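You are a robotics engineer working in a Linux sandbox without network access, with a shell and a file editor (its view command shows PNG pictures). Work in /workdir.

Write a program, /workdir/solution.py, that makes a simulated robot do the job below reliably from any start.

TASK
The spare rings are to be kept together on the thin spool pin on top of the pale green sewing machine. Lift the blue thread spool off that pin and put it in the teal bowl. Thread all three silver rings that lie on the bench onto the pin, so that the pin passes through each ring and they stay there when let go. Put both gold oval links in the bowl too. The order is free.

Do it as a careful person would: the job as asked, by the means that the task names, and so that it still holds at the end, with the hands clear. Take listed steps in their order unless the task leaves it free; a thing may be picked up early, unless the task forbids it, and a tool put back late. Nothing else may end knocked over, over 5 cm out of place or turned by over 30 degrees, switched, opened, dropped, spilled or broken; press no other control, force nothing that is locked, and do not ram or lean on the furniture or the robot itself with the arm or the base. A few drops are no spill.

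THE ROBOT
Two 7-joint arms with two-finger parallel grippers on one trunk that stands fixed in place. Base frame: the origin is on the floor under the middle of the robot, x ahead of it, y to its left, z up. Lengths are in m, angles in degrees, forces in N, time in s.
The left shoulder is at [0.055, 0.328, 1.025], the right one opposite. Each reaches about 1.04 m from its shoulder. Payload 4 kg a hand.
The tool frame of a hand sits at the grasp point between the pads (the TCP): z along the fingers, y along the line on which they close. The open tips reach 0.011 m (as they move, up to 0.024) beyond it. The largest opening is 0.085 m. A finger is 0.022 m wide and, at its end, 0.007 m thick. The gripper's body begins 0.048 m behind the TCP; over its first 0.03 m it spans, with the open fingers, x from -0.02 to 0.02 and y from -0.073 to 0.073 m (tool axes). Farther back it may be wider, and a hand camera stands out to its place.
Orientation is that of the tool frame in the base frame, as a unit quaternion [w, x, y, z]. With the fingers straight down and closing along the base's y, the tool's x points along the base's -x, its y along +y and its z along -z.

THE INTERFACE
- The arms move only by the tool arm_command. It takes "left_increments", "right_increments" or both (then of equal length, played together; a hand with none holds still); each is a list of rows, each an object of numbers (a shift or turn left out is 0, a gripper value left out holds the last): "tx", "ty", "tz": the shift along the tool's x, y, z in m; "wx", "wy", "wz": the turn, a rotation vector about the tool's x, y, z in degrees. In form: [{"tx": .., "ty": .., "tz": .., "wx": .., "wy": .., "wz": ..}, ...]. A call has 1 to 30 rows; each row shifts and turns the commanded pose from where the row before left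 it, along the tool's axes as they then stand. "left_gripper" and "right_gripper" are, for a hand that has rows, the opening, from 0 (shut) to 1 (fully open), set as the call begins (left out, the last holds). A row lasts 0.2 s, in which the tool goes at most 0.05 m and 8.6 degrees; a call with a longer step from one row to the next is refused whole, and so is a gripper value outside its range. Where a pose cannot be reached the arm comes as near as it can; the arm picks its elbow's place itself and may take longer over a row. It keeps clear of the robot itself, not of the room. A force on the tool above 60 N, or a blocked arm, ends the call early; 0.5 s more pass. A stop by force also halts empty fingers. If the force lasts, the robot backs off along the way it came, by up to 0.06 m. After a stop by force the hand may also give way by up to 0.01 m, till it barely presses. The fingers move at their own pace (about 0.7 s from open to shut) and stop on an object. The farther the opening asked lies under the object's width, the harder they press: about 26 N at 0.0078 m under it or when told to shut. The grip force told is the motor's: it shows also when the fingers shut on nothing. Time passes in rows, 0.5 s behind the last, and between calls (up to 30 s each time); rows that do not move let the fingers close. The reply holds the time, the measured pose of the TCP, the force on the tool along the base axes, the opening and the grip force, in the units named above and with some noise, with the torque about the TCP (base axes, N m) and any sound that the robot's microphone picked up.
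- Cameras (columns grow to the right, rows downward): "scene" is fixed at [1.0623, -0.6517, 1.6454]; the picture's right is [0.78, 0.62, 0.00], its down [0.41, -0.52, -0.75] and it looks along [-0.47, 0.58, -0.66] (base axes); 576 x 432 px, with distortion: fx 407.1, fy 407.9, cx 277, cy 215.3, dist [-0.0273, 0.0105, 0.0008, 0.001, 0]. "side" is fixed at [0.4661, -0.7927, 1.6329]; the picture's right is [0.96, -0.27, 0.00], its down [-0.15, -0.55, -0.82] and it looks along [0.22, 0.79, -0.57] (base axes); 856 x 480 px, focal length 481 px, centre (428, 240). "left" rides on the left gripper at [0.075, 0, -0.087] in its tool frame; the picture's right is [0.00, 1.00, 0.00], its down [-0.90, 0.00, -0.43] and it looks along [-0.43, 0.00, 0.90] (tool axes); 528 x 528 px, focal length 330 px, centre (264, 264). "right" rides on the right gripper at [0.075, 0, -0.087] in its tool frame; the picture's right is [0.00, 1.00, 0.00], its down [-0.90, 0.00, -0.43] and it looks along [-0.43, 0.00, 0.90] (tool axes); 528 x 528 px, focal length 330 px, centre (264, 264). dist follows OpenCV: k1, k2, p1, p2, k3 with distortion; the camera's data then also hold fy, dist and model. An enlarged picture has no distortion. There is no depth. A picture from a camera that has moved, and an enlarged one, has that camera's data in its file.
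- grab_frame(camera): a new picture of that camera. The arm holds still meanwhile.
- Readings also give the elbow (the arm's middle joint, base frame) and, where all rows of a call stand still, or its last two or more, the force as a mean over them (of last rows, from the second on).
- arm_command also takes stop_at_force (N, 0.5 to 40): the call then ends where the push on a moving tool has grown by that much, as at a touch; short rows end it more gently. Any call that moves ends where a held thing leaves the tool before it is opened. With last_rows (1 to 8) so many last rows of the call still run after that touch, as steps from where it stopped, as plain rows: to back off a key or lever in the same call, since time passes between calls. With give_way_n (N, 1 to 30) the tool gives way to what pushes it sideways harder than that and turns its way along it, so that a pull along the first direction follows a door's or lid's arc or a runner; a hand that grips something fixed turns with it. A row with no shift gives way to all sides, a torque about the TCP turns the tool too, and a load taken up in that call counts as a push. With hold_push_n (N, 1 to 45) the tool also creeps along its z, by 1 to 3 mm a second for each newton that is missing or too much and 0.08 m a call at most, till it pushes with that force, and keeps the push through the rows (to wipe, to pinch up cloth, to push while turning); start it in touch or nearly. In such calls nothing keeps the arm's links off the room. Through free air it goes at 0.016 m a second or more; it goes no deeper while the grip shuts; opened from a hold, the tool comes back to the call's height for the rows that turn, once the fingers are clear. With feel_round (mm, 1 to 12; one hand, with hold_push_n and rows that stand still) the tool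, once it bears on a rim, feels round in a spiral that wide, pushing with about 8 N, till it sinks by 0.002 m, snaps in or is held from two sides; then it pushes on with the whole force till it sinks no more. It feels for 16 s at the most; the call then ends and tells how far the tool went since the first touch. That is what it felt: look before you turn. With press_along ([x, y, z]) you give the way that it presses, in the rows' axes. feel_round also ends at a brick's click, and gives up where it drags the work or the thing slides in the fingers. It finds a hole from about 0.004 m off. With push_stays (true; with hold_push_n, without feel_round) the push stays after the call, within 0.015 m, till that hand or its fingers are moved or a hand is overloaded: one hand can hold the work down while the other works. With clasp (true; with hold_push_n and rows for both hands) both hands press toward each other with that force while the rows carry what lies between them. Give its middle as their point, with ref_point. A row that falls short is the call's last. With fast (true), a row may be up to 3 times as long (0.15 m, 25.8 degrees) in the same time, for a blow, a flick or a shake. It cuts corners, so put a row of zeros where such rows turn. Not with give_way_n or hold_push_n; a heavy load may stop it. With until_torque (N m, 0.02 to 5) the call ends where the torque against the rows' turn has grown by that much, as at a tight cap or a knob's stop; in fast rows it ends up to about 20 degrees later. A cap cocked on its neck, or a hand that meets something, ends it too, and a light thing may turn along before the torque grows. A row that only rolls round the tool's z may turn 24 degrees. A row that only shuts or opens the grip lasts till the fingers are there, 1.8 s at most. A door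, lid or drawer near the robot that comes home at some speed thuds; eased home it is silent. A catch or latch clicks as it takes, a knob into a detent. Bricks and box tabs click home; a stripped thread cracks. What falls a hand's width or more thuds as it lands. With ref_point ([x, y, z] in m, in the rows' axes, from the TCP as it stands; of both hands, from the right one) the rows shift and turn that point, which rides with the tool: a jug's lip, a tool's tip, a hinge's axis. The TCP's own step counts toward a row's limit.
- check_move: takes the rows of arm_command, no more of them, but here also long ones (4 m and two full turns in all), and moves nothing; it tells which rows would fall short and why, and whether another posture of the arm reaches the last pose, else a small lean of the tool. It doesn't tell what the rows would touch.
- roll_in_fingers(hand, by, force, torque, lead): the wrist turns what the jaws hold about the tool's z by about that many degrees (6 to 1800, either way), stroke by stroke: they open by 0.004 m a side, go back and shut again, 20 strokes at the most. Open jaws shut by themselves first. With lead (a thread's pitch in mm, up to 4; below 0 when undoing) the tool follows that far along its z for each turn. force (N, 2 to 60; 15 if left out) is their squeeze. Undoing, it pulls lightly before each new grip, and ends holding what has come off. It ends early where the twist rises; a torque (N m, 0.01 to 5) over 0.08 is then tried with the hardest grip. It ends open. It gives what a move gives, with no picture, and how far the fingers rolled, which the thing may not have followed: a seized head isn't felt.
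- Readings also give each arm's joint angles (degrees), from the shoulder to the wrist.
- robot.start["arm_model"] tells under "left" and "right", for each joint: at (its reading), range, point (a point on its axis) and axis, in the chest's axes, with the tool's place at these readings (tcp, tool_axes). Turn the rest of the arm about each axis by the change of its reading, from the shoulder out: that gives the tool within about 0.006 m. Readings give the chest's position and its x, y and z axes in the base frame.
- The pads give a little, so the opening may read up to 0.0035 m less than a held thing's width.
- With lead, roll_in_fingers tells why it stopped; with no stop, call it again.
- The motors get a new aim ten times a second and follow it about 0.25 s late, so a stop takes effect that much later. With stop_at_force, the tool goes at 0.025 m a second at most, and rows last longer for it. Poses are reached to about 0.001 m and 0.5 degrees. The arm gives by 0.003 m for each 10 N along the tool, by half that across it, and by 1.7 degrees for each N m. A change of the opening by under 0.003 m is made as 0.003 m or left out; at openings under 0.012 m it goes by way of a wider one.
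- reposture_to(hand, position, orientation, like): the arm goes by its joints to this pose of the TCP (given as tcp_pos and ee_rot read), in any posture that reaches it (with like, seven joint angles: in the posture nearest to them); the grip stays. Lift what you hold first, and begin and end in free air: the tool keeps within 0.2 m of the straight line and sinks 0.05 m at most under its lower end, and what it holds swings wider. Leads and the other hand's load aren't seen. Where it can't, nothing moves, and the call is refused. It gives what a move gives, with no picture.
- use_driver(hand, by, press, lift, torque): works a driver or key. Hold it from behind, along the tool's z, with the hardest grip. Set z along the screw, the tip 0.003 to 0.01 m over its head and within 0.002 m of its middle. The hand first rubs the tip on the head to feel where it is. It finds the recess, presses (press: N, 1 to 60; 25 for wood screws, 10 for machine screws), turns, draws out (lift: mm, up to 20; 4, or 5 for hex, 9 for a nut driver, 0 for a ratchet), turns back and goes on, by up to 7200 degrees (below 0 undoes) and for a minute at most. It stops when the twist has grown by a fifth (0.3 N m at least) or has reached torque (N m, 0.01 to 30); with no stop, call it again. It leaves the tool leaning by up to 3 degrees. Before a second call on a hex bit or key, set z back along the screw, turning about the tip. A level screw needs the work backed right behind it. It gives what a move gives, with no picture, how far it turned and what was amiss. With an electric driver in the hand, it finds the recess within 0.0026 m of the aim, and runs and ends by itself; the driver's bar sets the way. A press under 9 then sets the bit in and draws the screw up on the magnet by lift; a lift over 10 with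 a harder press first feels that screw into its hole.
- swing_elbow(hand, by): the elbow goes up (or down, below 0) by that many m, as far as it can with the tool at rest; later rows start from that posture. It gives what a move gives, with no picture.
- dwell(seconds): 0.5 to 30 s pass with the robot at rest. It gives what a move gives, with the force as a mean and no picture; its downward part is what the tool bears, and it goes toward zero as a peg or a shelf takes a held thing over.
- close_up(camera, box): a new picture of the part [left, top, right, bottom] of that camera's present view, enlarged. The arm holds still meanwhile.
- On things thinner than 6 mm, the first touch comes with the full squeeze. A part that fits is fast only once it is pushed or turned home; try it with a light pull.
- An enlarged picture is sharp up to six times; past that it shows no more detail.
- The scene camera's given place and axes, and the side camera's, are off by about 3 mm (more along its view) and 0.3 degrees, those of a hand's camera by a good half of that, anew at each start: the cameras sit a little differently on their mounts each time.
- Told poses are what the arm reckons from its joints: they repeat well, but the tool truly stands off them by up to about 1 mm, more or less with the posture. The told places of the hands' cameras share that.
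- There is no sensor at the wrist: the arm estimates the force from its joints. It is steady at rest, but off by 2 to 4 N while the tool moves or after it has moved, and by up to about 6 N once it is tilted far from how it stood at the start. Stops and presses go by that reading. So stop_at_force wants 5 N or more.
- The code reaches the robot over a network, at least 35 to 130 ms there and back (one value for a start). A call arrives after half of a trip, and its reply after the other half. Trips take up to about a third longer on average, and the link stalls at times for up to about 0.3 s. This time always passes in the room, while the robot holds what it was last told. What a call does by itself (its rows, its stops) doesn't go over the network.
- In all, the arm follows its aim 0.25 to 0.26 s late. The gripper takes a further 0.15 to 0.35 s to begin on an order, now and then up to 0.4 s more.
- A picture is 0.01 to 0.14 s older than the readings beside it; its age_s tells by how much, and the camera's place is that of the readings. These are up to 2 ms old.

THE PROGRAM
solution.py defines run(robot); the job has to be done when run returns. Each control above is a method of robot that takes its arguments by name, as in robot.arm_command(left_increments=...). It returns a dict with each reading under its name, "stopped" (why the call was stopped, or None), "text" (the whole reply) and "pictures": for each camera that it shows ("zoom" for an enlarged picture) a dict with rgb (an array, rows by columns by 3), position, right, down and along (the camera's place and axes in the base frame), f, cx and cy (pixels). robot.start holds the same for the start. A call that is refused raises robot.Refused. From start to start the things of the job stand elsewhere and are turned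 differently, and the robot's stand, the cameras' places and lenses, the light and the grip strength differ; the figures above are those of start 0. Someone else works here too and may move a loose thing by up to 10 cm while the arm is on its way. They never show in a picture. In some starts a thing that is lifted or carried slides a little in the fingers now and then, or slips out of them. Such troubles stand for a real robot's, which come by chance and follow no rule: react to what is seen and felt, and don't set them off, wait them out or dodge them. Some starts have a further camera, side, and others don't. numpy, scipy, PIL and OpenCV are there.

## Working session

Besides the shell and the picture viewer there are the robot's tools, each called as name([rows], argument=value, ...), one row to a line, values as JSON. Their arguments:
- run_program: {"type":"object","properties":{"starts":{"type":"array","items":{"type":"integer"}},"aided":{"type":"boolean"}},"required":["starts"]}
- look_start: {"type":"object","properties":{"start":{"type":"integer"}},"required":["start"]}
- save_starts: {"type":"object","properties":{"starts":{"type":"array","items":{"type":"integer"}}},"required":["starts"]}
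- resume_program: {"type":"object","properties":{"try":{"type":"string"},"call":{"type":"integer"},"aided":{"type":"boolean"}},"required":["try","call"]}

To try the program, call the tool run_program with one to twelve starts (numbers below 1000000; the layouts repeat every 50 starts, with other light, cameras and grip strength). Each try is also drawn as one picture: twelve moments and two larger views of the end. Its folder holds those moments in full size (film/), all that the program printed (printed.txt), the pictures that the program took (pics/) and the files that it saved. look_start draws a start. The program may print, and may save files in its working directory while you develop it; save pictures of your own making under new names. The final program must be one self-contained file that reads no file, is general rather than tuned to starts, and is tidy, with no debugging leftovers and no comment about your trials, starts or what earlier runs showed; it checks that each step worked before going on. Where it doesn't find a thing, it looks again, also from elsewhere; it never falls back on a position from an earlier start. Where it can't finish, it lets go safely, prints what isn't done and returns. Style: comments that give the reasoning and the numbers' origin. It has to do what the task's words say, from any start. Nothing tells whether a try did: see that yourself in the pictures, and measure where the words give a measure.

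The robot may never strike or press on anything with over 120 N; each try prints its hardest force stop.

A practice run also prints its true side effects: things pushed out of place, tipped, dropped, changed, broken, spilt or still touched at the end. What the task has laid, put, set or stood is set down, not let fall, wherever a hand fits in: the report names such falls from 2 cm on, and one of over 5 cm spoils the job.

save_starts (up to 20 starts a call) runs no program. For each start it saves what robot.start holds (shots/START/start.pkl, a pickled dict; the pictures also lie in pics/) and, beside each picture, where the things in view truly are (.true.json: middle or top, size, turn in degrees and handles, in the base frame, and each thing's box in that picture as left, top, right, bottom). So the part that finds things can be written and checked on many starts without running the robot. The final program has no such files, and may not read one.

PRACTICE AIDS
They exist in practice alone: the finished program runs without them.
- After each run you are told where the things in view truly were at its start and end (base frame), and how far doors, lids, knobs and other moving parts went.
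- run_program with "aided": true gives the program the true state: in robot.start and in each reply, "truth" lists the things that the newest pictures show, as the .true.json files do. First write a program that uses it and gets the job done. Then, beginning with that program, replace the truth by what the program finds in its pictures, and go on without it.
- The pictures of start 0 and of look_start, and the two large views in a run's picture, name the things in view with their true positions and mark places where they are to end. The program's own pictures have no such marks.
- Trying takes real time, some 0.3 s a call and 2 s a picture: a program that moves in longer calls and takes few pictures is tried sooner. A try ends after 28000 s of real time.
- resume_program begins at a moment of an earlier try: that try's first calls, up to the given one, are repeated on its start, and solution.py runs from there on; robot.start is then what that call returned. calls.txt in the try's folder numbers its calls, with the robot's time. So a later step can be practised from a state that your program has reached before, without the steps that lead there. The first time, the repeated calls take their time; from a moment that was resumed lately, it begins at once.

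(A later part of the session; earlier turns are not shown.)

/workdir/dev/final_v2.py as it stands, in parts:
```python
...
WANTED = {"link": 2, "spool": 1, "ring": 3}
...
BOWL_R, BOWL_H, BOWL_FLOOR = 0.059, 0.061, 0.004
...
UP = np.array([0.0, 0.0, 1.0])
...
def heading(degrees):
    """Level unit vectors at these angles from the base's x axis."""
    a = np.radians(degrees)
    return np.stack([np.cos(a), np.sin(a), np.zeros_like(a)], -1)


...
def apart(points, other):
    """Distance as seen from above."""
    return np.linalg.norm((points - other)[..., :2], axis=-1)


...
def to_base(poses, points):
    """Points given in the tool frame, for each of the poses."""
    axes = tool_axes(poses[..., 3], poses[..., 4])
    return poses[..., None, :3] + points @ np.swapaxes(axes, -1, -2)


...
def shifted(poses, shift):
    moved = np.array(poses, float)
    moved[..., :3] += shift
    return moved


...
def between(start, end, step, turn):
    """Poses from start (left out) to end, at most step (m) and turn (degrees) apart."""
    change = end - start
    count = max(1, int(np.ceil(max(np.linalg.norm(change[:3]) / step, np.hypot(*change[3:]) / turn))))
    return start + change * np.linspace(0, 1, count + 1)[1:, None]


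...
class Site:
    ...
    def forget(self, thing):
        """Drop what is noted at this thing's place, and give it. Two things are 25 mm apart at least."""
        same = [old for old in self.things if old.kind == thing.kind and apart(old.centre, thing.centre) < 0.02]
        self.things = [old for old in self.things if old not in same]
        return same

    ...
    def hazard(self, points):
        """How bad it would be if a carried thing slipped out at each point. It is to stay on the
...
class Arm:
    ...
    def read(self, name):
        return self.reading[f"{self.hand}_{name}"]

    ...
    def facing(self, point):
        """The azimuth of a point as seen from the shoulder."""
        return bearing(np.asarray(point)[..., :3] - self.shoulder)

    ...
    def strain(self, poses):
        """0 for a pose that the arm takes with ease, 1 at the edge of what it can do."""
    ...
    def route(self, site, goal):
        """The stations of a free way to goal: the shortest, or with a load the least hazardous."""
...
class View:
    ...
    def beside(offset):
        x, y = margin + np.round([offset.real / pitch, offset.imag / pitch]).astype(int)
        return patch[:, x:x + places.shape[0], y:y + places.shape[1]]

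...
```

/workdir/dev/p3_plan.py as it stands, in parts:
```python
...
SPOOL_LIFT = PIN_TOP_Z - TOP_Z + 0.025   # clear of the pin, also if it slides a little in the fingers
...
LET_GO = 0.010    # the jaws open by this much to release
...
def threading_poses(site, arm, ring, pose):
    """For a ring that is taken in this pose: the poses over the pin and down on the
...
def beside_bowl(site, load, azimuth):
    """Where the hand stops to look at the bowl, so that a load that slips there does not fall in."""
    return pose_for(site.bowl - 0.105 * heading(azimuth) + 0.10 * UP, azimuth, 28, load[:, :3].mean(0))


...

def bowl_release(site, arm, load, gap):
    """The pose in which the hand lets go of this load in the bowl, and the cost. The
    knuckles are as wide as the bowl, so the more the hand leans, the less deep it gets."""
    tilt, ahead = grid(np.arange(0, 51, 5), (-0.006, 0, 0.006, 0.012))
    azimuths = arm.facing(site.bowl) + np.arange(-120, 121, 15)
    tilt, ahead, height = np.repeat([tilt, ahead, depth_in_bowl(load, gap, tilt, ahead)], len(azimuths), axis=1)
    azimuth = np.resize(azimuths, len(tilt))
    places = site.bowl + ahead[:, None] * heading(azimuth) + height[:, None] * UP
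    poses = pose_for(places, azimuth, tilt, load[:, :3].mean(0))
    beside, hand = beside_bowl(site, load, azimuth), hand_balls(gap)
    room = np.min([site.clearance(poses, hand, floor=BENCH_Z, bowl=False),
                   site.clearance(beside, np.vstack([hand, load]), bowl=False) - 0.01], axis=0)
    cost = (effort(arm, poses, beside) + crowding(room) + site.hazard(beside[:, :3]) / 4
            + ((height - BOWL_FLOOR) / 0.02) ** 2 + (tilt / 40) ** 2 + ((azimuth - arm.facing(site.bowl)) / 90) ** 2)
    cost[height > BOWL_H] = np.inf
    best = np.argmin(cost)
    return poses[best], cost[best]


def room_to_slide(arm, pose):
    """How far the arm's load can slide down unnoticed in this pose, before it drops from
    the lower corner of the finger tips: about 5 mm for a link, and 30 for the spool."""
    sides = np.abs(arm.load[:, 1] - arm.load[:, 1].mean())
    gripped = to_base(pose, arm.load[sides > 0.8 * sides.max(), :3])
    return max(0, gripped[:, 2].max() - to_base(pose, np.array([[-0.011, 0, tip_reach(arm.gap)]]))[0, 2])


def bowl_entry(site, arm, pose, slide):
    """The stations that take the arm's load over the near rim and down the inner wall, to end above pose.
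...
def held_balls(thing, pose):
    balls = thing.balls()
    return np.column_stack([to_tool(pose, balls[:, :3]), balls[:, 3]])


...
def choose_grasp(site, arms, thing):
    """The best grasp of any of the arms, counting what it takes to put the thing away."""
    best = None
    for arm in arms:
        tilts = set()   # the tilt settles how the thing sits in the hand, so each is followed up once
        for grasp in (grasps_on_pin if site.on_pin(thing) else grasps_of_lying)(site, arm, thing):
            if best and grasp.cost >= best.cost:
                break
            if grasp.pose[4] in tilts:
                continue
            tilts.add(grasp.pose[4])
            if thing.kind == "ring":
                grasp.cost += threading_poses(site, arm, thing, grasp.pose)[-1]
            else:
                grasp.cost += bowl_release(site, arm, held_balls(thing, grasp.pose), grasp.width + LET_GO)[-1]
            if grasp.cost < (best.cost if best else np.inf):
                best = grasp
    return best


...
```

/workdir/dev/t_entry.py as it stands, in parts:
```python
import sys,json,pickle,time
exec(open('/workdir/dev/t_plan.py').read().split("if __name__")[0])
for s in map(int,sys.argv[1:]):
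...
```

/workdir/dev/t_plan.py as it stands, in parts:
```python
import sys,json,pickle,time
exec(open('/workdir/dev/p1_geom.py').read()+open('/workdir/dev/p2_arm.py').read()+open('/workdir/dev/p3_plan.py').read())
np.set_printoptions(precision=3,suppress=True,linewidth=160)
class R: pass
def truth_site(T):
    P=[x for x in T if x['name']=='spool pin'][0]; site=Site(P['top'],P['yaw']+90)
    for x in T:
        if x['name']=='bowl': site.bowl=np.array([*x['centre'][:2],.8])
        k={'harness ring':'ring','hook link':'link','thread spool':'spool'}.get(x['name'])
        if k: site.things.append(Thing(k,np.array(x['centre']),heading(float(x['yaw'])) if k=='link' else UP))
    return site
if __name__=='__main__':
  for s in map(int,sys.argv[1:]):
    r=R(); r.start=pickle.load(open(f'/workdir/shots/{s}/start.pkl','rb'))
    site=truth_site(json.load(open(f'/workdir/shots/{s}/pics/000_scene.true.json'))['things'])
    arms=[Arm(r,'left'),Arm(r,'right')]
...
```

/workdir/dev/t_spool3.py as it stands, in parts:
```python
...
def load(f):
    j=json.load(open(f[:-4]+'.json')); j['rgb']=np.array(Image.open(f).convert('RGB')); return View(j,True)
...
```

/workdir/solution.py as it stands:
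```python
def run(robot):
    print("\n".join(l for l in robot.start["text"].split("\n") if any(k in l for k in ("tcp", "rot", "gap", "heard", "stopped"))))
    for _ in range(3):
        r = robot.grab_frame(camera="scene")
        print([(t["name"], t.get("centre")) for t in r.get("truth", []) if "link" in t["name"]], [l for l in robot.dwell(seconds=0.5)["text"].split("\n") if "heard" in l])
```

View /tmp/m.png

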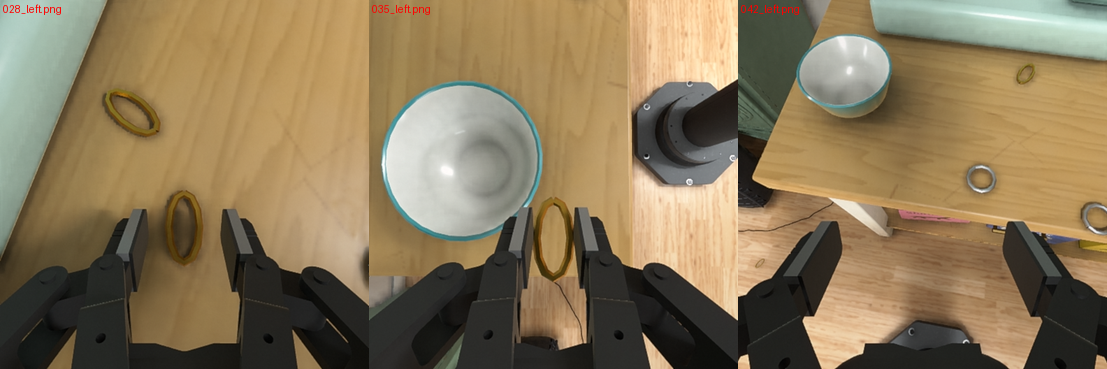

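```bash
cd /workdir/dev; cp final_v2.py ../solution.py; cat > t_carry.py <<'EOF'
import sys,json,pickle,time
exec(open('/workdir/dev/t_plan.py').read().split("if __name__")[0])
W=float(sys.argv[1]); src=open('/workdir/dev/p3_plan.py').read()
src=src.replace("def bowl_release(site, arm, load, gap):","def bowl_release(site, arm, load, gap, start):").replace("    cost[height > BOWL_H] = np.inf","    cost += W * apart(beside[:, :3], start)\n    cost[height > BOWL_H] = np.inf").replace("grasp.width + LET_GO)[-1]","grasp.width + LET_GO, thing.centre)[-1]")
exec(src)
O={'link':[],'spool':[],'ring':[]}
for s in range(0,50,2):
    r=R(); r.start=pickle.load(open(f'/workdir/shots/{s}/start.pkl','rb'))
    site=truth_site(json.load(open(f'/workdir/shots/{s}/pics/000_scene.true.json'))['things'])
    arms=[Arm(r,'left'),Arm(r,'right')]
    for t in sorted(site.things,key=lambda t:list(WANTED).index(t.kind)):
        if t.kind=='ring' and W: continue
        g=choose_grasp(site,arms,t); site.forget(t)
        if g is None: continue
        a=g.arm; a.load=held_balls(t,g.pose); a.gap=g.width; a.aim=shifted(g.pose,(SPOOL_LIFT if t.kind=='spool' else .03)*UP)
        if t.kind=='ring':
            over,p,c=threading_poses(site,a,t,g.pose); goal=shifted(over,.004*UP-.045*heading(over[3])); rest=[over]
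        else:
            p,c=bowl_release(site,a,a.load,g.width+LET_GO,t.centre); goal=beside_bowl(site,a.load,p[3]); rest=list(bowl_entry(site,a,p,room_to_slide(a,p)))
        try: w=[a.aim,*a.route(site,goal)]
        except Stuck: print('stuck',s,t.kind); a.load=None; continue
        def ex(w):
            P=np.vstack([w[0]]+[between(x,y,.005,2) for x,y in zip(w,w[1:])]); C=to_base(P,a.load[:,:3]).mean(1); d=np.linalg.norm(np.diff(C,axis=0),axis=1)
            return d.sum(),(d*site.hazard(C[1:])).sum()
        O[t.kind].append([*ex(w),*ex([goal,*rest]),sum(len(between(x,y,.03,6)) for x,y in zip(w,w[1:])),abs(p[3]-a.facing(p)),a.strain(p),p[4],p[2]]); a.load=None
for k,o in O.items():
    if o: print(W,k,len(o),'len haz | len haz | rows az strain tilt z',np.mean(o,0).round(2),'max',np.max(o,0).round(2))
EOF
(python3 t_carry.py 0 > /tmp/a.txt &  python3 t_carry.py 5 > /tmp/b.txt; python3 t_carry.py 10 >> /tmp/b.txt; wait); cat /tmp/a.txt /tmp/b.txt
```

```text
Still running in the background as job /tmp/bash_jobs.1000/5e7e79b87f70 (pid 12300).
```

```bash
cat /tmp/a.txt /tmp/b.txt; cat /tmp/bash_jobs.1000/5e7e79b87f70/stderr | tail -5; md5sum /workdir/solution.py; uptime; ps aux --sort=-%cpu | head -4 | cut -c1-150
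```

```text
0.0 link 49 len haz | len haz | rows az strain tilt z [ 0.26  0.37  0.13  0.97 16.27 45.97  0.15 16.84  0.84] max [ 0.69  2.58  0.14  1.31 36.   75.2   0.82 25.    0.85]
0.0 spool 25 len haz | len haz | rows az strain tilt z [ 0.58  2.79  0.14  1.37 31.16 49.83  0.13  5.    0.84] max [ 0.74  5.36  0.15  1.79 40.   75.17  0.67 20.    0.85]
0.0 ring 75 len haz | len haz | rows az strain tilt z [ 0.5   1.82  0.05  0.17 19.63  0.    0.1  53.39  1.09] max [ 0.73  2.21  0.05  0.18 35.    0.    0.38 60.    1.09]
5.0 link 49 len haz | len haz | rows az strain tilt z [ 0.21  0.26  0.14  0.96 16.39 50.83  0.22 18.06  0.84] max [ 0.47  1.16  0.14  1.21 35.   90.2   0.82 30.    0.85]
5.0 spool 25 len haz | len haz | rows az strain tilt z [ 0.52  2.53  0.14  1.35 31.48 55.16  0.25  7.2   0.84] max [ 0.63  2.75  0.15  1.73 41.   90.18  0.76 25.    0.85]
10.0 link 49 len haz | len haz | rows az strain tilt z [ 0.21  0.24  0.14  0.96 16.53 52.66  0.24 18.06  0.84] max [ 0.47  0.56  0.14  1.13 35.   90.2   0.82 30.    0.85]
10.0 spool 25 len haz | len haz | rows az strain tilt z [ 0.5   2.51  0.14  1.34 31.88 63.51  0.29  7.6   0.84] max [  0.63   2.81   0.15   1.73  39.   105.16   0.88  25.     0.85]
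05e11e0c1d5d3f8314f5f082906b1e5e  /workdir/solution.py
 11:29:44 up 18:30,  0 users,  load average: 0.05, 0.72, 0.92
USER       PID %CPU %MEM    VSZ   RSS TTY      STAT START   TIME COMMAND
root     10183  0.4  0.0      0     0 ?        I    08:12   0:47 [kdamond.0]
root         1  0.3  0.3  66072 13976 ?        S<Ll  2026   3:34 /process_api --firecracker-init --addr 0.0.0.0:2024 --max-ws-buffer-size 32768 --bloc
```

```bash
cd /workdir; md5sum solution.py dev/final_v2.py; wc -l solution.py; ls; ls dev | head -80
```

```text
05e11e0c1d5d3f8314f5f082906b1e5e  solution.py
05e11e0c1d5d3f8314f5f082906b1e5e  dev/final_v2.py
1556 solution.py
__pycache__
dev
pics
runs
shots
solution.py
start0
tab.py
tab2.py
tab3.py
corner.py
ds.py
ed.py
final_v1.py
final_v2.py
grasps.py
kin.py
lib0.py
loads.py
mk.sh
mkd.sh
mont.py
old
ov.py
p1_geom.py
p2_arm.py
p3_plan.py
p4_see.py
p4_truth.py
p5_scout.py
p6_job.py
sum.py
t_bowl.py
t_bowl2.py
t_carry.py
t_cast.py
t_col.py
t_cover.py
t_entry.py
t_loop.py
t_mach.py
t_mach2.py
t_mach3.py
t_mount.py
t_need.py
t_plan.py
t_route.py
t_slide.py
t_spool2.py
t_spool3.py
t_stack.py
t_tips.py
t_tips2.py
t_tips3.py
t_tips4.py
t_top.py
wrist.py
x_bowl.py
x_drop.py
x_grasp.py
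x_inj.py
x_log.py
x_noside.py
x_seek.py
x_slip.py
```

```bash
cd /workdir; sed -n 1,520p solution.py
```

```text
"""Put the spool and the two links in the bowl, and thread the three rings on the spool pin."""
import copy
import functools
import itertools
from dataclasses import dataclass

import cv2
import numpy as np
from scipy import ndimage, optimize, spatial
from scipy.sparse import csgraph
from scipy.spatial.transform import Rotation

# ---------------------------------------------------------------------------
# The workplace. Sizes are measured ones, in m. The "site" frame has its origin
# under the spool pin, u towards the wall, v along the machine towards its
# needle; z stays the height above the floor. Where the site lies is seen anew.
# ---------------------------------------------------------------------------
BENCH_Z, BED_Z, TOP_Z, PIN_TOP_Z = 0.800, 0.850, 1.070, 1.110
FLOORS = (BENCH_Z, BED_Z, TOP_Z)   # where a thing can come to lie
BENCH_U, BENCH_V = (-0.375, 0.325), (-0.75, 0.41)
MACHINE = np.array([  # boxes as u, v and z ranges
    [-0.090, 0.090, -0.100, 0.300, BENCH_Z, BED_Z],   # bed
    [-0.060, 0.060, -0.092, 0.010, BED_Z, TOP_Z],     # pillar
    [-0.045, 0.045, 0.000, 0.292, 0.980, TOP_Z],      # arm
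    [-0.048, 0.048, 0.222, 0.292, 0.925, TOP_Z]])     # head
OUTLINE = np.array([[-0.090, 0.090, -0.124, 0.300, 0, 2]])   # the room over it and its hand wheel
FITTINGS = np.array([
    [-0.045, 0.045, -0.124, -0.092, 0.975, 1.065],    # hand wheel
    [-0.074, -0.060, -0.045, -0.005, 0.880, 0.920],   # start button, with room to spare
    [-0.025, 0.030, 0.230, 0.315, BED_Z, 0.940],      # needle, foot and lifter
    [-0.003, 0.003, -0.003, 0.003, TOP_Z, PIN_TOP_Z],  # spool pin
    [0.130, 0.600, -0.450, -0.150, BENCH_Z, 0.890],   # stamp and ink pad
    [0.170, 0.600, -1.000, -0.300, 1.120, 1.700],     # drawers on the wall
    [0.320, 0.600, -2.000, 2.000, 0.000, 2.500],      # wall
    [-0.200, 0.600, 0.600, 2.000, 0.000, 2.500]])     # cabinet

# In this order: links lie flat only in an empty bowl, and the rings need the bare pin.
WANTED = {"link": 2, "spool": 1, "ring": 3}
RING_R, RING_WIRE = 0.018, 0.003                      # centre line and wire radius: 42 mm over all
LINK_A, LINK_B, LINK_WIRE = 0.0225, 0.0105, 0.002     # half axes of the centre line: 49 x 25 mm
SPOOL_R, SPOOL_H = 0.016, 0.045
BOWL_R, BOWL_H, BOWL_FLOOR = 0.059, 0.061, 0.004
# The middle of the bowl's wall as (radius, height); the wall is 7 mm thick.
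BOWL_WALL = np.array([[0, .0005], [.0295, .0005], [.043, .021], [.052, .037], [.0585, .0575]])
BOWL_HALF_WALL = 0.0035

UP = np.array([0.0, 0.0, 1.0])
FULL_GAP = 0.085


def heading(degrees):
    """Level unit vectors at these angles from the base's x axis."""
    a = np.radians(degrees)
    return np.stack([np.cos(a), np.sin(a), np.zeros_like(a)], -1)


def bearing(vector):
    return np.degrees(np.arctan2(vector[..., 1], vector[..., 0]))


def wrap(degrees, period=360.0):
    return (degrees + period / 2) % period - period / 2


def apart(points, other):
    """Distance as seen from above."""
    return np.linalg.norm((points - other)[..., :2], axis=-1)


def grid(*ranges):
    """Every combination of the given values, as one flat array for each range."""
    return [g.ravel().astype(float) for g in np.meshgrid(*ranges, indexing="ij")]


# A pose of a hand is five numbers: the TCP, the azimuth towards which the fingers
# lean, and their tilt from straight down. The jaws then always close along a level
# line, as things that lie flat need, and the camera rides on the upper side.
def tool_axes(azimuth, tilt):
    ahead, t = heading(np.asarray(azimuth, float)), np.radians(tilt)[..., None]
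    x, z = ahead * np.cos(t) + UP * np.sin(t), ahead * np.sin(t) - UP * np.cos(t)
    return np.stack([x, np.cross(z, x), z], -1)


def pose_for(point, azimuth, tilt, in_tool=(0, 0, 0)):
    """The poses that bring the tool's point in_tool to point."""
    azimuth, tilt, _ = np.broadcast_arrays(np.asarray(azimuth, float), np.asarray(tilt, float), point[..., 0])
    offset = (tool_axes(azimuth, tilt) @ np.asarray(in_tool, float)[..., None])[..., 0]
    return np.concatenate([point - offset, azimuth[..., None], tilt[..., None]], -1)


def to_base(poses, points):
    """Points given in the tool frame, for each of the poses."""
    axes = tool_axes(poses[..., 3], poses[..., 4])
    return poses[..., None, :3] + points @ np.swapaxes(axes, -1, -2)


def to_tool(pose, points):
    return (points - pose[:3]) @ tool_axes(pose[3], pose[4])


def shifted(poses, shift):
    moved = np.array(poses, float)
    moved[..., :3] += shift
    return moved


def backed(poses, distance):
    """The poses drawn back along the fingers."""
    return shifted(poses, -distance * tool_axes(poses[..., 3], poses[..., 4])[..., 2])


def between(start, end, step, turn):
    """Poses from start (left out) to end, at most step (m) and turn (degrees) apart."""
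    change = end - start
    count = max(1, int(np.ceil(max(np.linalg.norm(change[:3]) / step, np.hypot(*change[3:]) / turn))))
    return start + change * np.linspace(0, 1, count + 1)[1:, None]


def tip_reach(gap):
    """How far the finger tips stand beyond the TCP. The fingers swing on 57.5 mm
    links, so this grows from 11 mm (open) to 24 mm (shut)."""
    return np.sqrt(0.0575 ** 2 - (gap / 2 - 0.0057) ** 2) - 0.033


def hand_balls(gap):
    """The hand at this opening as balls (x, y, z, radius) in the tool frame."""
    half, tip = gap / 2, tip_reach(gap)
    swing = np.radians(40) - np.arcsin((half - 0.0057) / 0.0575)
    knuckle = (0.0306 + 0.0315 * np.cos(swing) + 0.0038 * np.sin(swing),
               -0.0835 + 0.0315 * np.sin(swing) - 0.0038 * np.cos(swing))
    bars = [  # (y, z) of both ends, half the bar's width along x, radius, count
        ((half + 0.004, tip - 0.004), (half + 0.004, tip - 0.034), 0.0075, 0.004, 5),   # pad
        ((half + 0.008, tip - 0.014), (half + 0.012, tip - 0.040), 0.001, 0.007, 3),    # its back
        ((half + 0.0255, tip - 0.051), knuckle, 0.007, 0.007, 6),                       # outer link
        ((half + 0.0075, tip - 0.0445), (0.0132, -0.0775), 0.013, 0.007, 4)]            # inner link
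    balls = [(sx * x, sy * y, z, radius) for a, b, x, radius, count in bars
             for y, z in np.linspace(a, b, count) for sx in (-1, 1) for sy in (-1, 1)]
    balls += [(0, y, -0.080, 0.020) for y in (-0.042, -0.02, 0, 0.02, 0.042)]           # palm
    balls += [(0, 0, z, 0.042) for z in np.arange(-0.115, -0.28, -0.03)] + [(0, 0, -0.31, 0.06)]
    balls += [(0.082, 0, -0.102, 0.022), (0.056, 0, -0.115, 0.012)]                     # camera
    balls += [(0.055, y, -0.155, 0.025) for y in (-0.028, 0, 0.028)]                    # wrist housing
    balls += [(-0.045, y, z, 0.018) for y in (-0.006, 0.006) for z in (-0.096, -0.112)]  # plug box
    return np.array(balls)


def box_distance(points, boxes):
    """Distance to the nearest of the boxes; below 0 inside one."""
    middle, half = (boxes[:, 1::2] + boxes[:, ::2]) / 2, (boxes[:, 1::2] - boxes[:, ::2]) / 2
    out = np.abs(points[..., None, :] - middle) - half
    return (np.linalg.norm(np.maximum(out, 0), axis=-1) + np.minimum(out.max(-1), 0)).min(-1)


def bowl_distance(points, foot):
    """Distance to the wall of the bowl that stands at foot, from inside or outside."""
    local = points - foot
    flat = np.stack([np.hypot(local[..., 0], local[..., 1]), local[..., 2]], -1)[..., None, :]
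    start, edge = BOWL_WALL[:-1], np.diff(BOWL_WALL, axis=0)
    along = np.clip(((flat - start) * edge).sum(-1) / (edge ** 2).sum(-1), 0, 1)
    return np.linalg.norm(flat - start - along[..., None] * edge, axis=-1).min(-1) - BOWL_HALF_WALL


@dataclass(eq=False)
class Thing:
    """A ring, link or spool, or one of the rosettes that are to be left alone.
    Its axis is a link's length, or a spool's or ring's bore."""
    kind: str
    centre: np.ndarray
    axis: np.ndarray
    score: float = 1.0   # how well a picture agreed with it

    @property
    def upright(self):
        return abs(self.axis[2]) > 0.7

    @property
    def half_height(self):
        spool = SPOOL_H / 2 if self.upright else SPOOL_R
        return {"ring": RING_WIRE, "link": LINK_WIRE, "spool": spool, "rosette": 0.006}[self.kind]

    @property
    def floor(self):
        return self.centre[2] - self.half_height

    @property
    def width(self):
        """As the jaws take it. The ring has twelve flats, and they find two of them."""
        return {"ring": 0.041, "link": 2 * (LINK_B + LINK_WIRE), "spool": 2 * SPOOL_R}[self.kind]

    def unlike(self, other):
        """About how far its ends lie from those of another."""
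        return apart(self.centre, other.centre) + LINK_A * np.linalg.norm(np.cross(self.axis, other.axis))

    def balls(self, step=30):
        """Its shape as balls (x, y, z, radius), so many degrees apart."""
        turn = np.radians(np.arange(0, 360, step))[:, None]
        side = np.cross(self.axis, heading(0.0) if self.upright else UP)
        side /= np.linalg.norm(side)
        circle = np.cos(turn) * side + np.sin(turn) * np.cross(self.axis, side)
        if self.kind == "ring":
            points, radius = RING_R * circle, RING_WIRE
        elif self.kind == "link":
            points, radius = LINK_A * np.cos(turn) * self.axis + LINK_B * np.sin(turn) * side, LINK_WIRE
        else:
            radius = 0.003
            points = np.vstack([(SPOOL_R - radius) * circle + end * (SPOOL_H / 2 - radius) * self.axis
                                for end in (-1, 0, 1)])
        return np.column_stack([self.centre + points, np.full(len(points), radius)])


class Site:
    """Where the machine stands, and with it the bench; and what is known of the things there."""

    def __init__(self, pin, yaw):
        self.pin, self.yaw = np.array([pin[0], pin[1], 0.0]), yaw
        self.bowl = None                         # the middle of its foot
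        self.things = []                         # what still lies about
        self.done = dict.fromkeys(WANTED, 0)     # what is in its place
        self.in_bowl = []                        # what was seen in there
        self.tries = []                          # place and azimuth of each attempt at a thing

    @property
    def axes(self):
        return np.column_stack([heading(self.yaw), heading(self.yaw + 90), UP])

    def local(self, points):
        return (points - self.pin) @ self.axes

    def base(self, points):
        return np.asarray(points, float) @ self.axes.T + self.pin

    def forget(self, thing):
        """Drop what is noted at this thing's place, and give it. Two things are 25 mm apart at least."""
        same = [old for old in self.things if old.kind == thing.kind and apart(old.centre, thing.centre) < 0.02]
        self.things = [old for old in self.things if old not in same]
        return same

    def note(self, thing):
        thing.score = max(old.score for old in (thing, *self.forget(thing)))
        self.things.append(thing)

    def tried(self, thing):
        """The azimuths from which the thing was tried where it now lies."""
        return [azimuth for place, azimuth in self.tries if np.linalg.norm(place - thing.centre) < 0.02]

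    def on_pin(self, thing):
        return apart(thing.centre, self.pin) < 0.016 and thing.centre[2] > TOP_Z and thing.upright

    def stack_top(self):
        """The point of the pin on which the next ring comes to rest."""
        return self.pin + (TOP_Z + 2 * RING_WIRE * self.done["ring"]) * UP

    def inside_bench(self, points):
        """How far the points lie inside the bench's outline, seen from above."""
        u, v = np.moveaxis(self.local(points)[..., :2], -1, 0)
        return np.minimum(np.minimum(u - BENCH_U[0], BENCH_U[1] - u), np.minimum(v - BENCH_V[0], BENCH_V[1] - v))

    def floor_under(self, points):
        """The height of the surface under each point; 0 beside the bench."""
        local = self.local(points)[..., None, :]
        within = ((local[..., :2] > MACHINE[:, 0:4:2]) & (local[..., :2] < MACHINE[:, 1:4:2])).all(-1)
        tops = MACHINE[:, 5] * (within & (local[..., 2] > MACHINE[:, 4]))
        return np.maximum(tops.max(-1), BENCH_Z * (self.inside_bench(points) > -0.01))

    def hazard(self, points):
        """How bad it would be if a carried thing slipped out at each point. It is to stay on the
        open bench. It goes the farther the higher it falls from, and an edge sets it rolling."""
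        fall = np.abs(points[..., 2] - self.floor_under(points))
        by_machine = box_distance(self.local(points), OUTLINE) < 0.035
        by_edge = np.clip(1 - self.inside_bench(points) / (0.05 + 0.4 * fall), 0, 2)
        over_bowl = apart(points, self.bowl) < BOWL_R + 0.03
        over_things = sum(apart(points, thing.centre) < 0.05 for thing in self.things)
        return (1 + 3 * by_machine + 4 * by_edge + 6 * over_bowl + over_things) * (0.5 + fall / 0.1)

    def spots(self):
        """Places, 3 cm apart, at which a small thing could lie."""
        u, v, floor = grid(np.arange(-0.36, 0.3, 0.03), np.arange(-0.72, 0.41, 0.03), FLOORS)
        points = self.base(np.column_stack([u, v, floor + RING_WIRE]))
        return points[self.floor_under(points) == floor]

    def hides(self, eye, points):
        """Whether the machine or the bowl is in the line of sight to each point."""
        start, sight = self.local(eye), self.local(points) - self.local(eye) + 1e-9
        faces = (MACHINE.reshape(-1, 3, 2) - start[:, None]) / sight[..., None, :, None]
        enter, leave = faces.min(-1).max(-1), faces.max(-1).min(-1)
        hidden = ((enter < leave) & (enter < 1) & (leave > 0)).any(-1)
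        if self.bowl is not None:
            to_rim = (BENCH_Z + BOWL_H - eye[2]) / sight[..., 2:]
            through_rim = apart(eye + to_rim * (points - eye), self.bowl) < BOWL_R
            hidden |= (points[..., 2] < BED_Z) & (through_rim | (apart(points, self.bowl) < 0.04))
        return hidden

    def clearance(self, poses, balls, floor=None, bowl=True, pin=True, avoid=()):
        """The least free room round these balls of the tool frame, for each pose.
        What lies under the height floor is left out: the fingers are to touch it."""
        points = to_base(poses, balls[:, :3])
        boxes = np.vstack([MACHINE, FITTINGS])
        boxes = boxes[(boxes[:, 5] > (floor or 0) + 1e-4) & (pin | (boxes[:, 5] != PIN_TOP_Z))]
        room = box_distance(self.local(points), boxes)
        if floor is None:
            room = np.minimum(room, points[..., 2] - BENCH_Z)
        if bowl and self.bowl is not None:
            room = np.minimum(room, bowl_distance(points, self.bowl))
        for thing in avoid:   # as an upright cylinder round it
            radius = {"ring": 0.021, "link": 0.023, "spool": 0.026, "rosette": 0.045}[thing.kind]
            above = points[..., 2] - thing.centre[2] - thing.half_height
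            room = np.minimum(room, np.maximum(apart(points, thing.centre) - radius, above))
        return (room - balls[:, 3]).min(-1)

# ---------------------------------------------------------------------------
# Moving an arm
# ---------------------------------------------------------------------------
class Setback(Exception):
    """A step did not work; the job looks again and goes on from what it sees."""


class Stuck(Setback):
    """An arm finds no way to a pose, or does not arrive there."""


class Lost(Setback):
    """A thing is not in the fingers, or not where it was last known to be."""

    def __init__(self, what, place, silent=False):
        super().__init__(what)
        self.place = place
        self.silent = silent   # it fell without a thud, so by less than a hand's width


class Arm:
    def __init__(self, robot, hand):
        self.robot, self.hand, self.reading = robot, hand, robot.start
        model = robot.start["arm_model"][hand]
        joints = np.array(model["point"]) + robot.start["chest position"]
        self.upper, self.fore = np.linalg.norm(joints[3] - joints[1]), np.linalg.norm(joints[5] - joints[3])
        self.palm = np.linalg.norm(np.array(model["tcp"]) - model["point"][5])   # wrist to TCP
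        self.shoulder = np.array([*joints[0, :2], joints[1, 2]])
        self.first_axis = np.sign(model["axis"][0][2])
        self.aim = np.zeros(5)  # the commanded pose
        self.sync()
        self.gap = self.asked = self.read("finger_gap")
        self.load = None        # the balls of the held thing, in the tool frame
        self.way_out = []       # the poses by which it leaves a tight place
        self.partner = None     # the other arm
        # It waits outwards, well above the machine, and so far out that the upper arm leans forwards.
        azimuth = 40 * np.sign(self.shoulder[1])
        self.parking = np.array([*(self.shoulder + 0.48 * heading(azimuth))[:2], 1.20, azimuth, 12])

    def read(self, name):
        return self.reading[f"{self.hand}_{name}"]

    def measured_axes(self):
        w, x, y, z = self.read("ee_rot")
        return Rotation.from_quat([x, y, z, w]).as_matrix()

    def measured(self):
        """The pose that the arm reports."""
        axes = self.measured_axes()
        azimuth = self.aim[3] + wrap(bearing(axes[:, 1]) + 90 - self.aim[3])
        return np.array([*self.read("tcp_pos"), azimuth, np.degrees(np.arctan2(axes[2, 0], -axes[2, 2]))])

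    def sync(self):
        """Rows are steps from the last command, and a stop leaves that command known
        only to 2 mm. At rest in free air the reading tells where it is."""
        self.aim, self.axes = self.measured(), self.measured_axes()

    def balls(self, gap=None):
        hand = hand_balls(self.gap if gap is None else gap)
        return hand if self.load is None else np.vstack([hand, self.load])

    def load_place(self):
        return to_base(self.measured(), self.load[:, :3]).mean(0)

    def facing(self, point):
        """The azimuth of a point as seen from the shoulder."""
        return bearing(np.asarray(point)[..., :3] - self.shoulder)

    def triangle(self, poses):
        """Shoulder to wrist, and the angles from upright of upper arm and forearm, elbow up."""
        wrist = backed(poses, self.palm)[..., :3] - self.shoulder
        span = np.linalg.norm(wrist, axis=-1)
        line = np.arccos(wrist[..., 2] / span)

        def corner(near, far):
            return np.arccos(np.clip((near ** 2 + span ** 2 - far ** 2) / (2 * near * span), -1, 1))
        return wrist, line - corner(self.upper, self.fore), line + corner(self.fore, self.upper)

    def strain(self, poses):
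        """0 for a pose that the arm takes with ease, 1 at the edge of what it can do."""
        wrist, upper, fore = self.triangle(poses)
        span, plane = np.linalg.norm(wrist, axis=-1), bearing(wrist)
        forearm = heading(plane) * np.sin(fore)[..., None] + UP * np.cos(fore)[..., None]
        fingers = tool_axes(poses[..., 3], poses[..., 4])[..., 2]
        bend = np.degrees(np.arccos(np.clip((forearm * fingers).sum(-1), -1, 1)))
        return np.maximum.reduce([
            np.clip(1 - np.degrees(upper) / 12, 0, 0.7),          # upright, two joints share one axis and wind up
            1 - (self.upper + self.fore - 0.006 - span) / 0.06,   # elbow 14 degrees short of straight
            1 - (span - 0.275) / 0.08,                            # elbow 7 degrees short of its stop
            1 - (np.hypot(wrist[..., 0], wrist[..., 1]) - 0.12) / 0.08,   # wrist over the shoulder
            1 - (75 + np.sign(self.shoulder[1]) * plane) / 20,    # forearm across the chest
            1 - (110 - bend) / 15,                                # the wrist bends 117 degrees
            1 - (140 - np.abs(poses[..., 3] - plane)) / 60])      # the hand rolls 175 degrees

    def wound(self):
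        """Whether the joints have drifted so far from the working posture that one may meet its stop."""
        angles = np.array(self.read("joint angles"))
        return angles[1] < 0 or np.abs(angles[2::2]).max() > 50

    def take_posture(self):
        """Go by the joints to the parking pose in the working posture: elbow up, camera
        on top, and the three rolling joints at the middle of their range."""
        pose = self.parking
        wrist, upper, fore = self.triangle(pose)
        upper, fore = np.degrees([upper, fore])
        like = [self.first_axis * bearing(wrist), upper, 0, fore - upper, 0, 180 - pose[4] - fore, 0]
        x, y, z, w = Rotation.from_matrix(tool_axes(pose[3], pose[4])).as_quat()
        try:
            self.reading = self.robot.reposture_to(hand=self.hand, position=pose[:3].tolist(), like=[
                float(angle) for angle in like], orientation=[float(c) for c in (w, x, y, z)])
        except self.robot.Refused as refusal:
            raise Stuck(f"the {self.hand} arm cannot take its posture: {refusal}")
        self.aim, self.axes = pose.copy(), tool_axes(pose[3], pose[4])
        self.check_arrival(pose)

    def check_arrival(self, pose):
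        now = self.measured()
        if self.reading["stopped"] or np.linalg.norm(now[:3] - pose[:3]) > 0.008 or np.abs(now - pose)[3:].max() > 3:
            self.sync()
            raise Stuck(f"the {self.hand} arm did not get there ({self.reading['stopped']})")

    def play(self, poses, **options):
        """One call through up to 30 poses. Says whether it ran to its end."""
        rows, last, axes = [], self.aim, self.axes
        for pose in poses:
            new_axes = tool_axes(pose[3], pose[4])
            step = [*(pose - last)[:3] @ axes, *Rotation.from_matrix(axes.T @ new_axes).as_rotvec(degrees=True)]
            rows.append({name: float(value) for name, value in zip(("tx", "ty", "tz", "wx", "wy", "wz"), step)})
            last, axes = pose, new_axes
        try:
            self.reading = self.robot.arm_command(**{f"{self.hand}_increments": rows}, **options)
        except self.robot.Refused as refusal:
            raise Stuck(f"the {self.hand} arm refuses a move: {refusal}")
        self.aim, self.axes = last.copy(), axes
        if self.reading["stopped"]:
            self.sync()
        if self.load is not None and (self.told_loss() or self.read("finger_gap") < self.asked + 0.003):
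            place, heard, self.load = self.load_place(), self.reading["text"], None
            heard += self.robot.dwell(seconds=1)["text"]   # till it has landed
            raise Lost("it slipped out of the fingers", place, silent="thud" not in heard)
        return not self.reading["stopped"]

    def told_loss(self):
        return "left the tool" in (self.reading["stopped"] or "")

    def gripper(self, gap):
        """The option of arm_command that sets this opening."""
        self.gap = self.asked = gap
        return {f"{self.hand}_gripper": float(np.clip(gap / FULL_GAP, 0, 1))}

    def move(self, *stations, step=0.03, **options):
        """Through the stations along straight lines, at step m and 6 degrees a row at most."""
        poses = np.vstack([between(a, b, step, 6.0) for a, b in zip((self.aim, *stations), stations)])
        for part in np.array_split(poses, int(np.ceil(len(poses) / 30))):
            if not self.play(part, **options) and self.told_loss():   # late news of a loss that is known
                self.play(part)
            self.check_arrival(part[-1])

    def feel(self, goal, force=6):
        """Creep to goal, or until something is touched; 6 N is just above the error of the
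        force reading. Gives how far above goal the hand ends."""
        poses = between(self.aim, goal, 0.004, 2.0)
        for part in np.array_split(poses, int(np.ceil(len(poses) / 30))):
            if not self.play(part, stop_at_force=force):
                break
        return self.measured()[2] - goal[2]

    def back_out(self):
        way, self.way_out = self.way_out, []
        if way:
            self.move(*way, step=0.015)

    def set_gap(self, gap):
        """Set the fingers, which lets go of what they hold. Gives the opening reached."""
        self.load, before = None, self.read("finger_gap")
        options = self.gripper(gap)
        for _ in range(3):   # until they stand; the gripper may begin late
            self.play([self.aim], **options)
            self.gap = self.read("finger_gap")
            if abs(self.gap - gap) < 0.002 or (abs(self.gap - before) > 0.003 and self.read("grip_force") > 10):
                break
        return self.gap

    def roadmap(self, site, ends):
        """Stations for a way between two poses, these first and last, and the cost of each leg.
        They lie over the open bench and in front of the ends, with the hand turned as at either end."""
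        held = np.zeros(3) if self.load is None else self.load[:, :3].mean(0)
        start, goal = tips = to_base(ends, held[None])[:, 0]
        u, v, z = grid((-0.31, -0.22, -0.13), np.arange(-0.5, 0.4, 0.1), 0)
        places = np.vstack([site.base(np.column_stack([u, v, z])),
                            *(tips - out * heading(site.yaw) for out in (0, 0.045, 0.09, 0.135, 0.2))])
        heights = [z for z in (*tips[:, 2], *tips[:, 2] + 0.05, 1.0, 1.17, 1.23) if z >= tips[:, 2].min()]
        points = np.vstack([start, *(places * [1, 1, 0] + z * UP for z in heights), goal])
        a, b = np.triu_indices(len(points))
        passed = points[a] + np.linspace(0.04, 0.96, 12)[:, None, None] * (points[b] - points[a])
        toll = np.where(passed[..., 2] < site.floor_under(passed), np.inf,
                        1 if self.load is None else site.hazard(passed))
        tolls = np.empty((len(points), len(points)))
        tolls[a, b] = tolls[b, a] = toll.mean(0)
        stations = np.vstack([pose_for(points, *end[3:], held) for end in ends])
        lengths = np.linalg.norm(points[:, None] - points, axis=-1) + 0.01   # a corner counts as 1 cm,
        turned = lengths + 0.001 * np.hypot(*(ends[1] - ends[0])[3:])        # a degree as 1 mm
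        return stations, np.block([[lengths, turned], [turned, lengths]]) * np.tile(tolls, (2, 2))

    def route(self, site, goal):
        """The stations of a free way to goal: the shortest, or with a load the least hazardous."""
        ends, balls = np.array([self.aim, goal]), self.balls()
        tall = [thing for thing in site.things if thing.kind == "spool"]
        # 25 mm of room, but near an end no more than there is at that end.
        end_room = np.minimum(site.clearance(ends, balls, avoid=tall), 0.025) - 0.002
        allowed = max(1.0, self.strain(ends).max() + 0.02)
```

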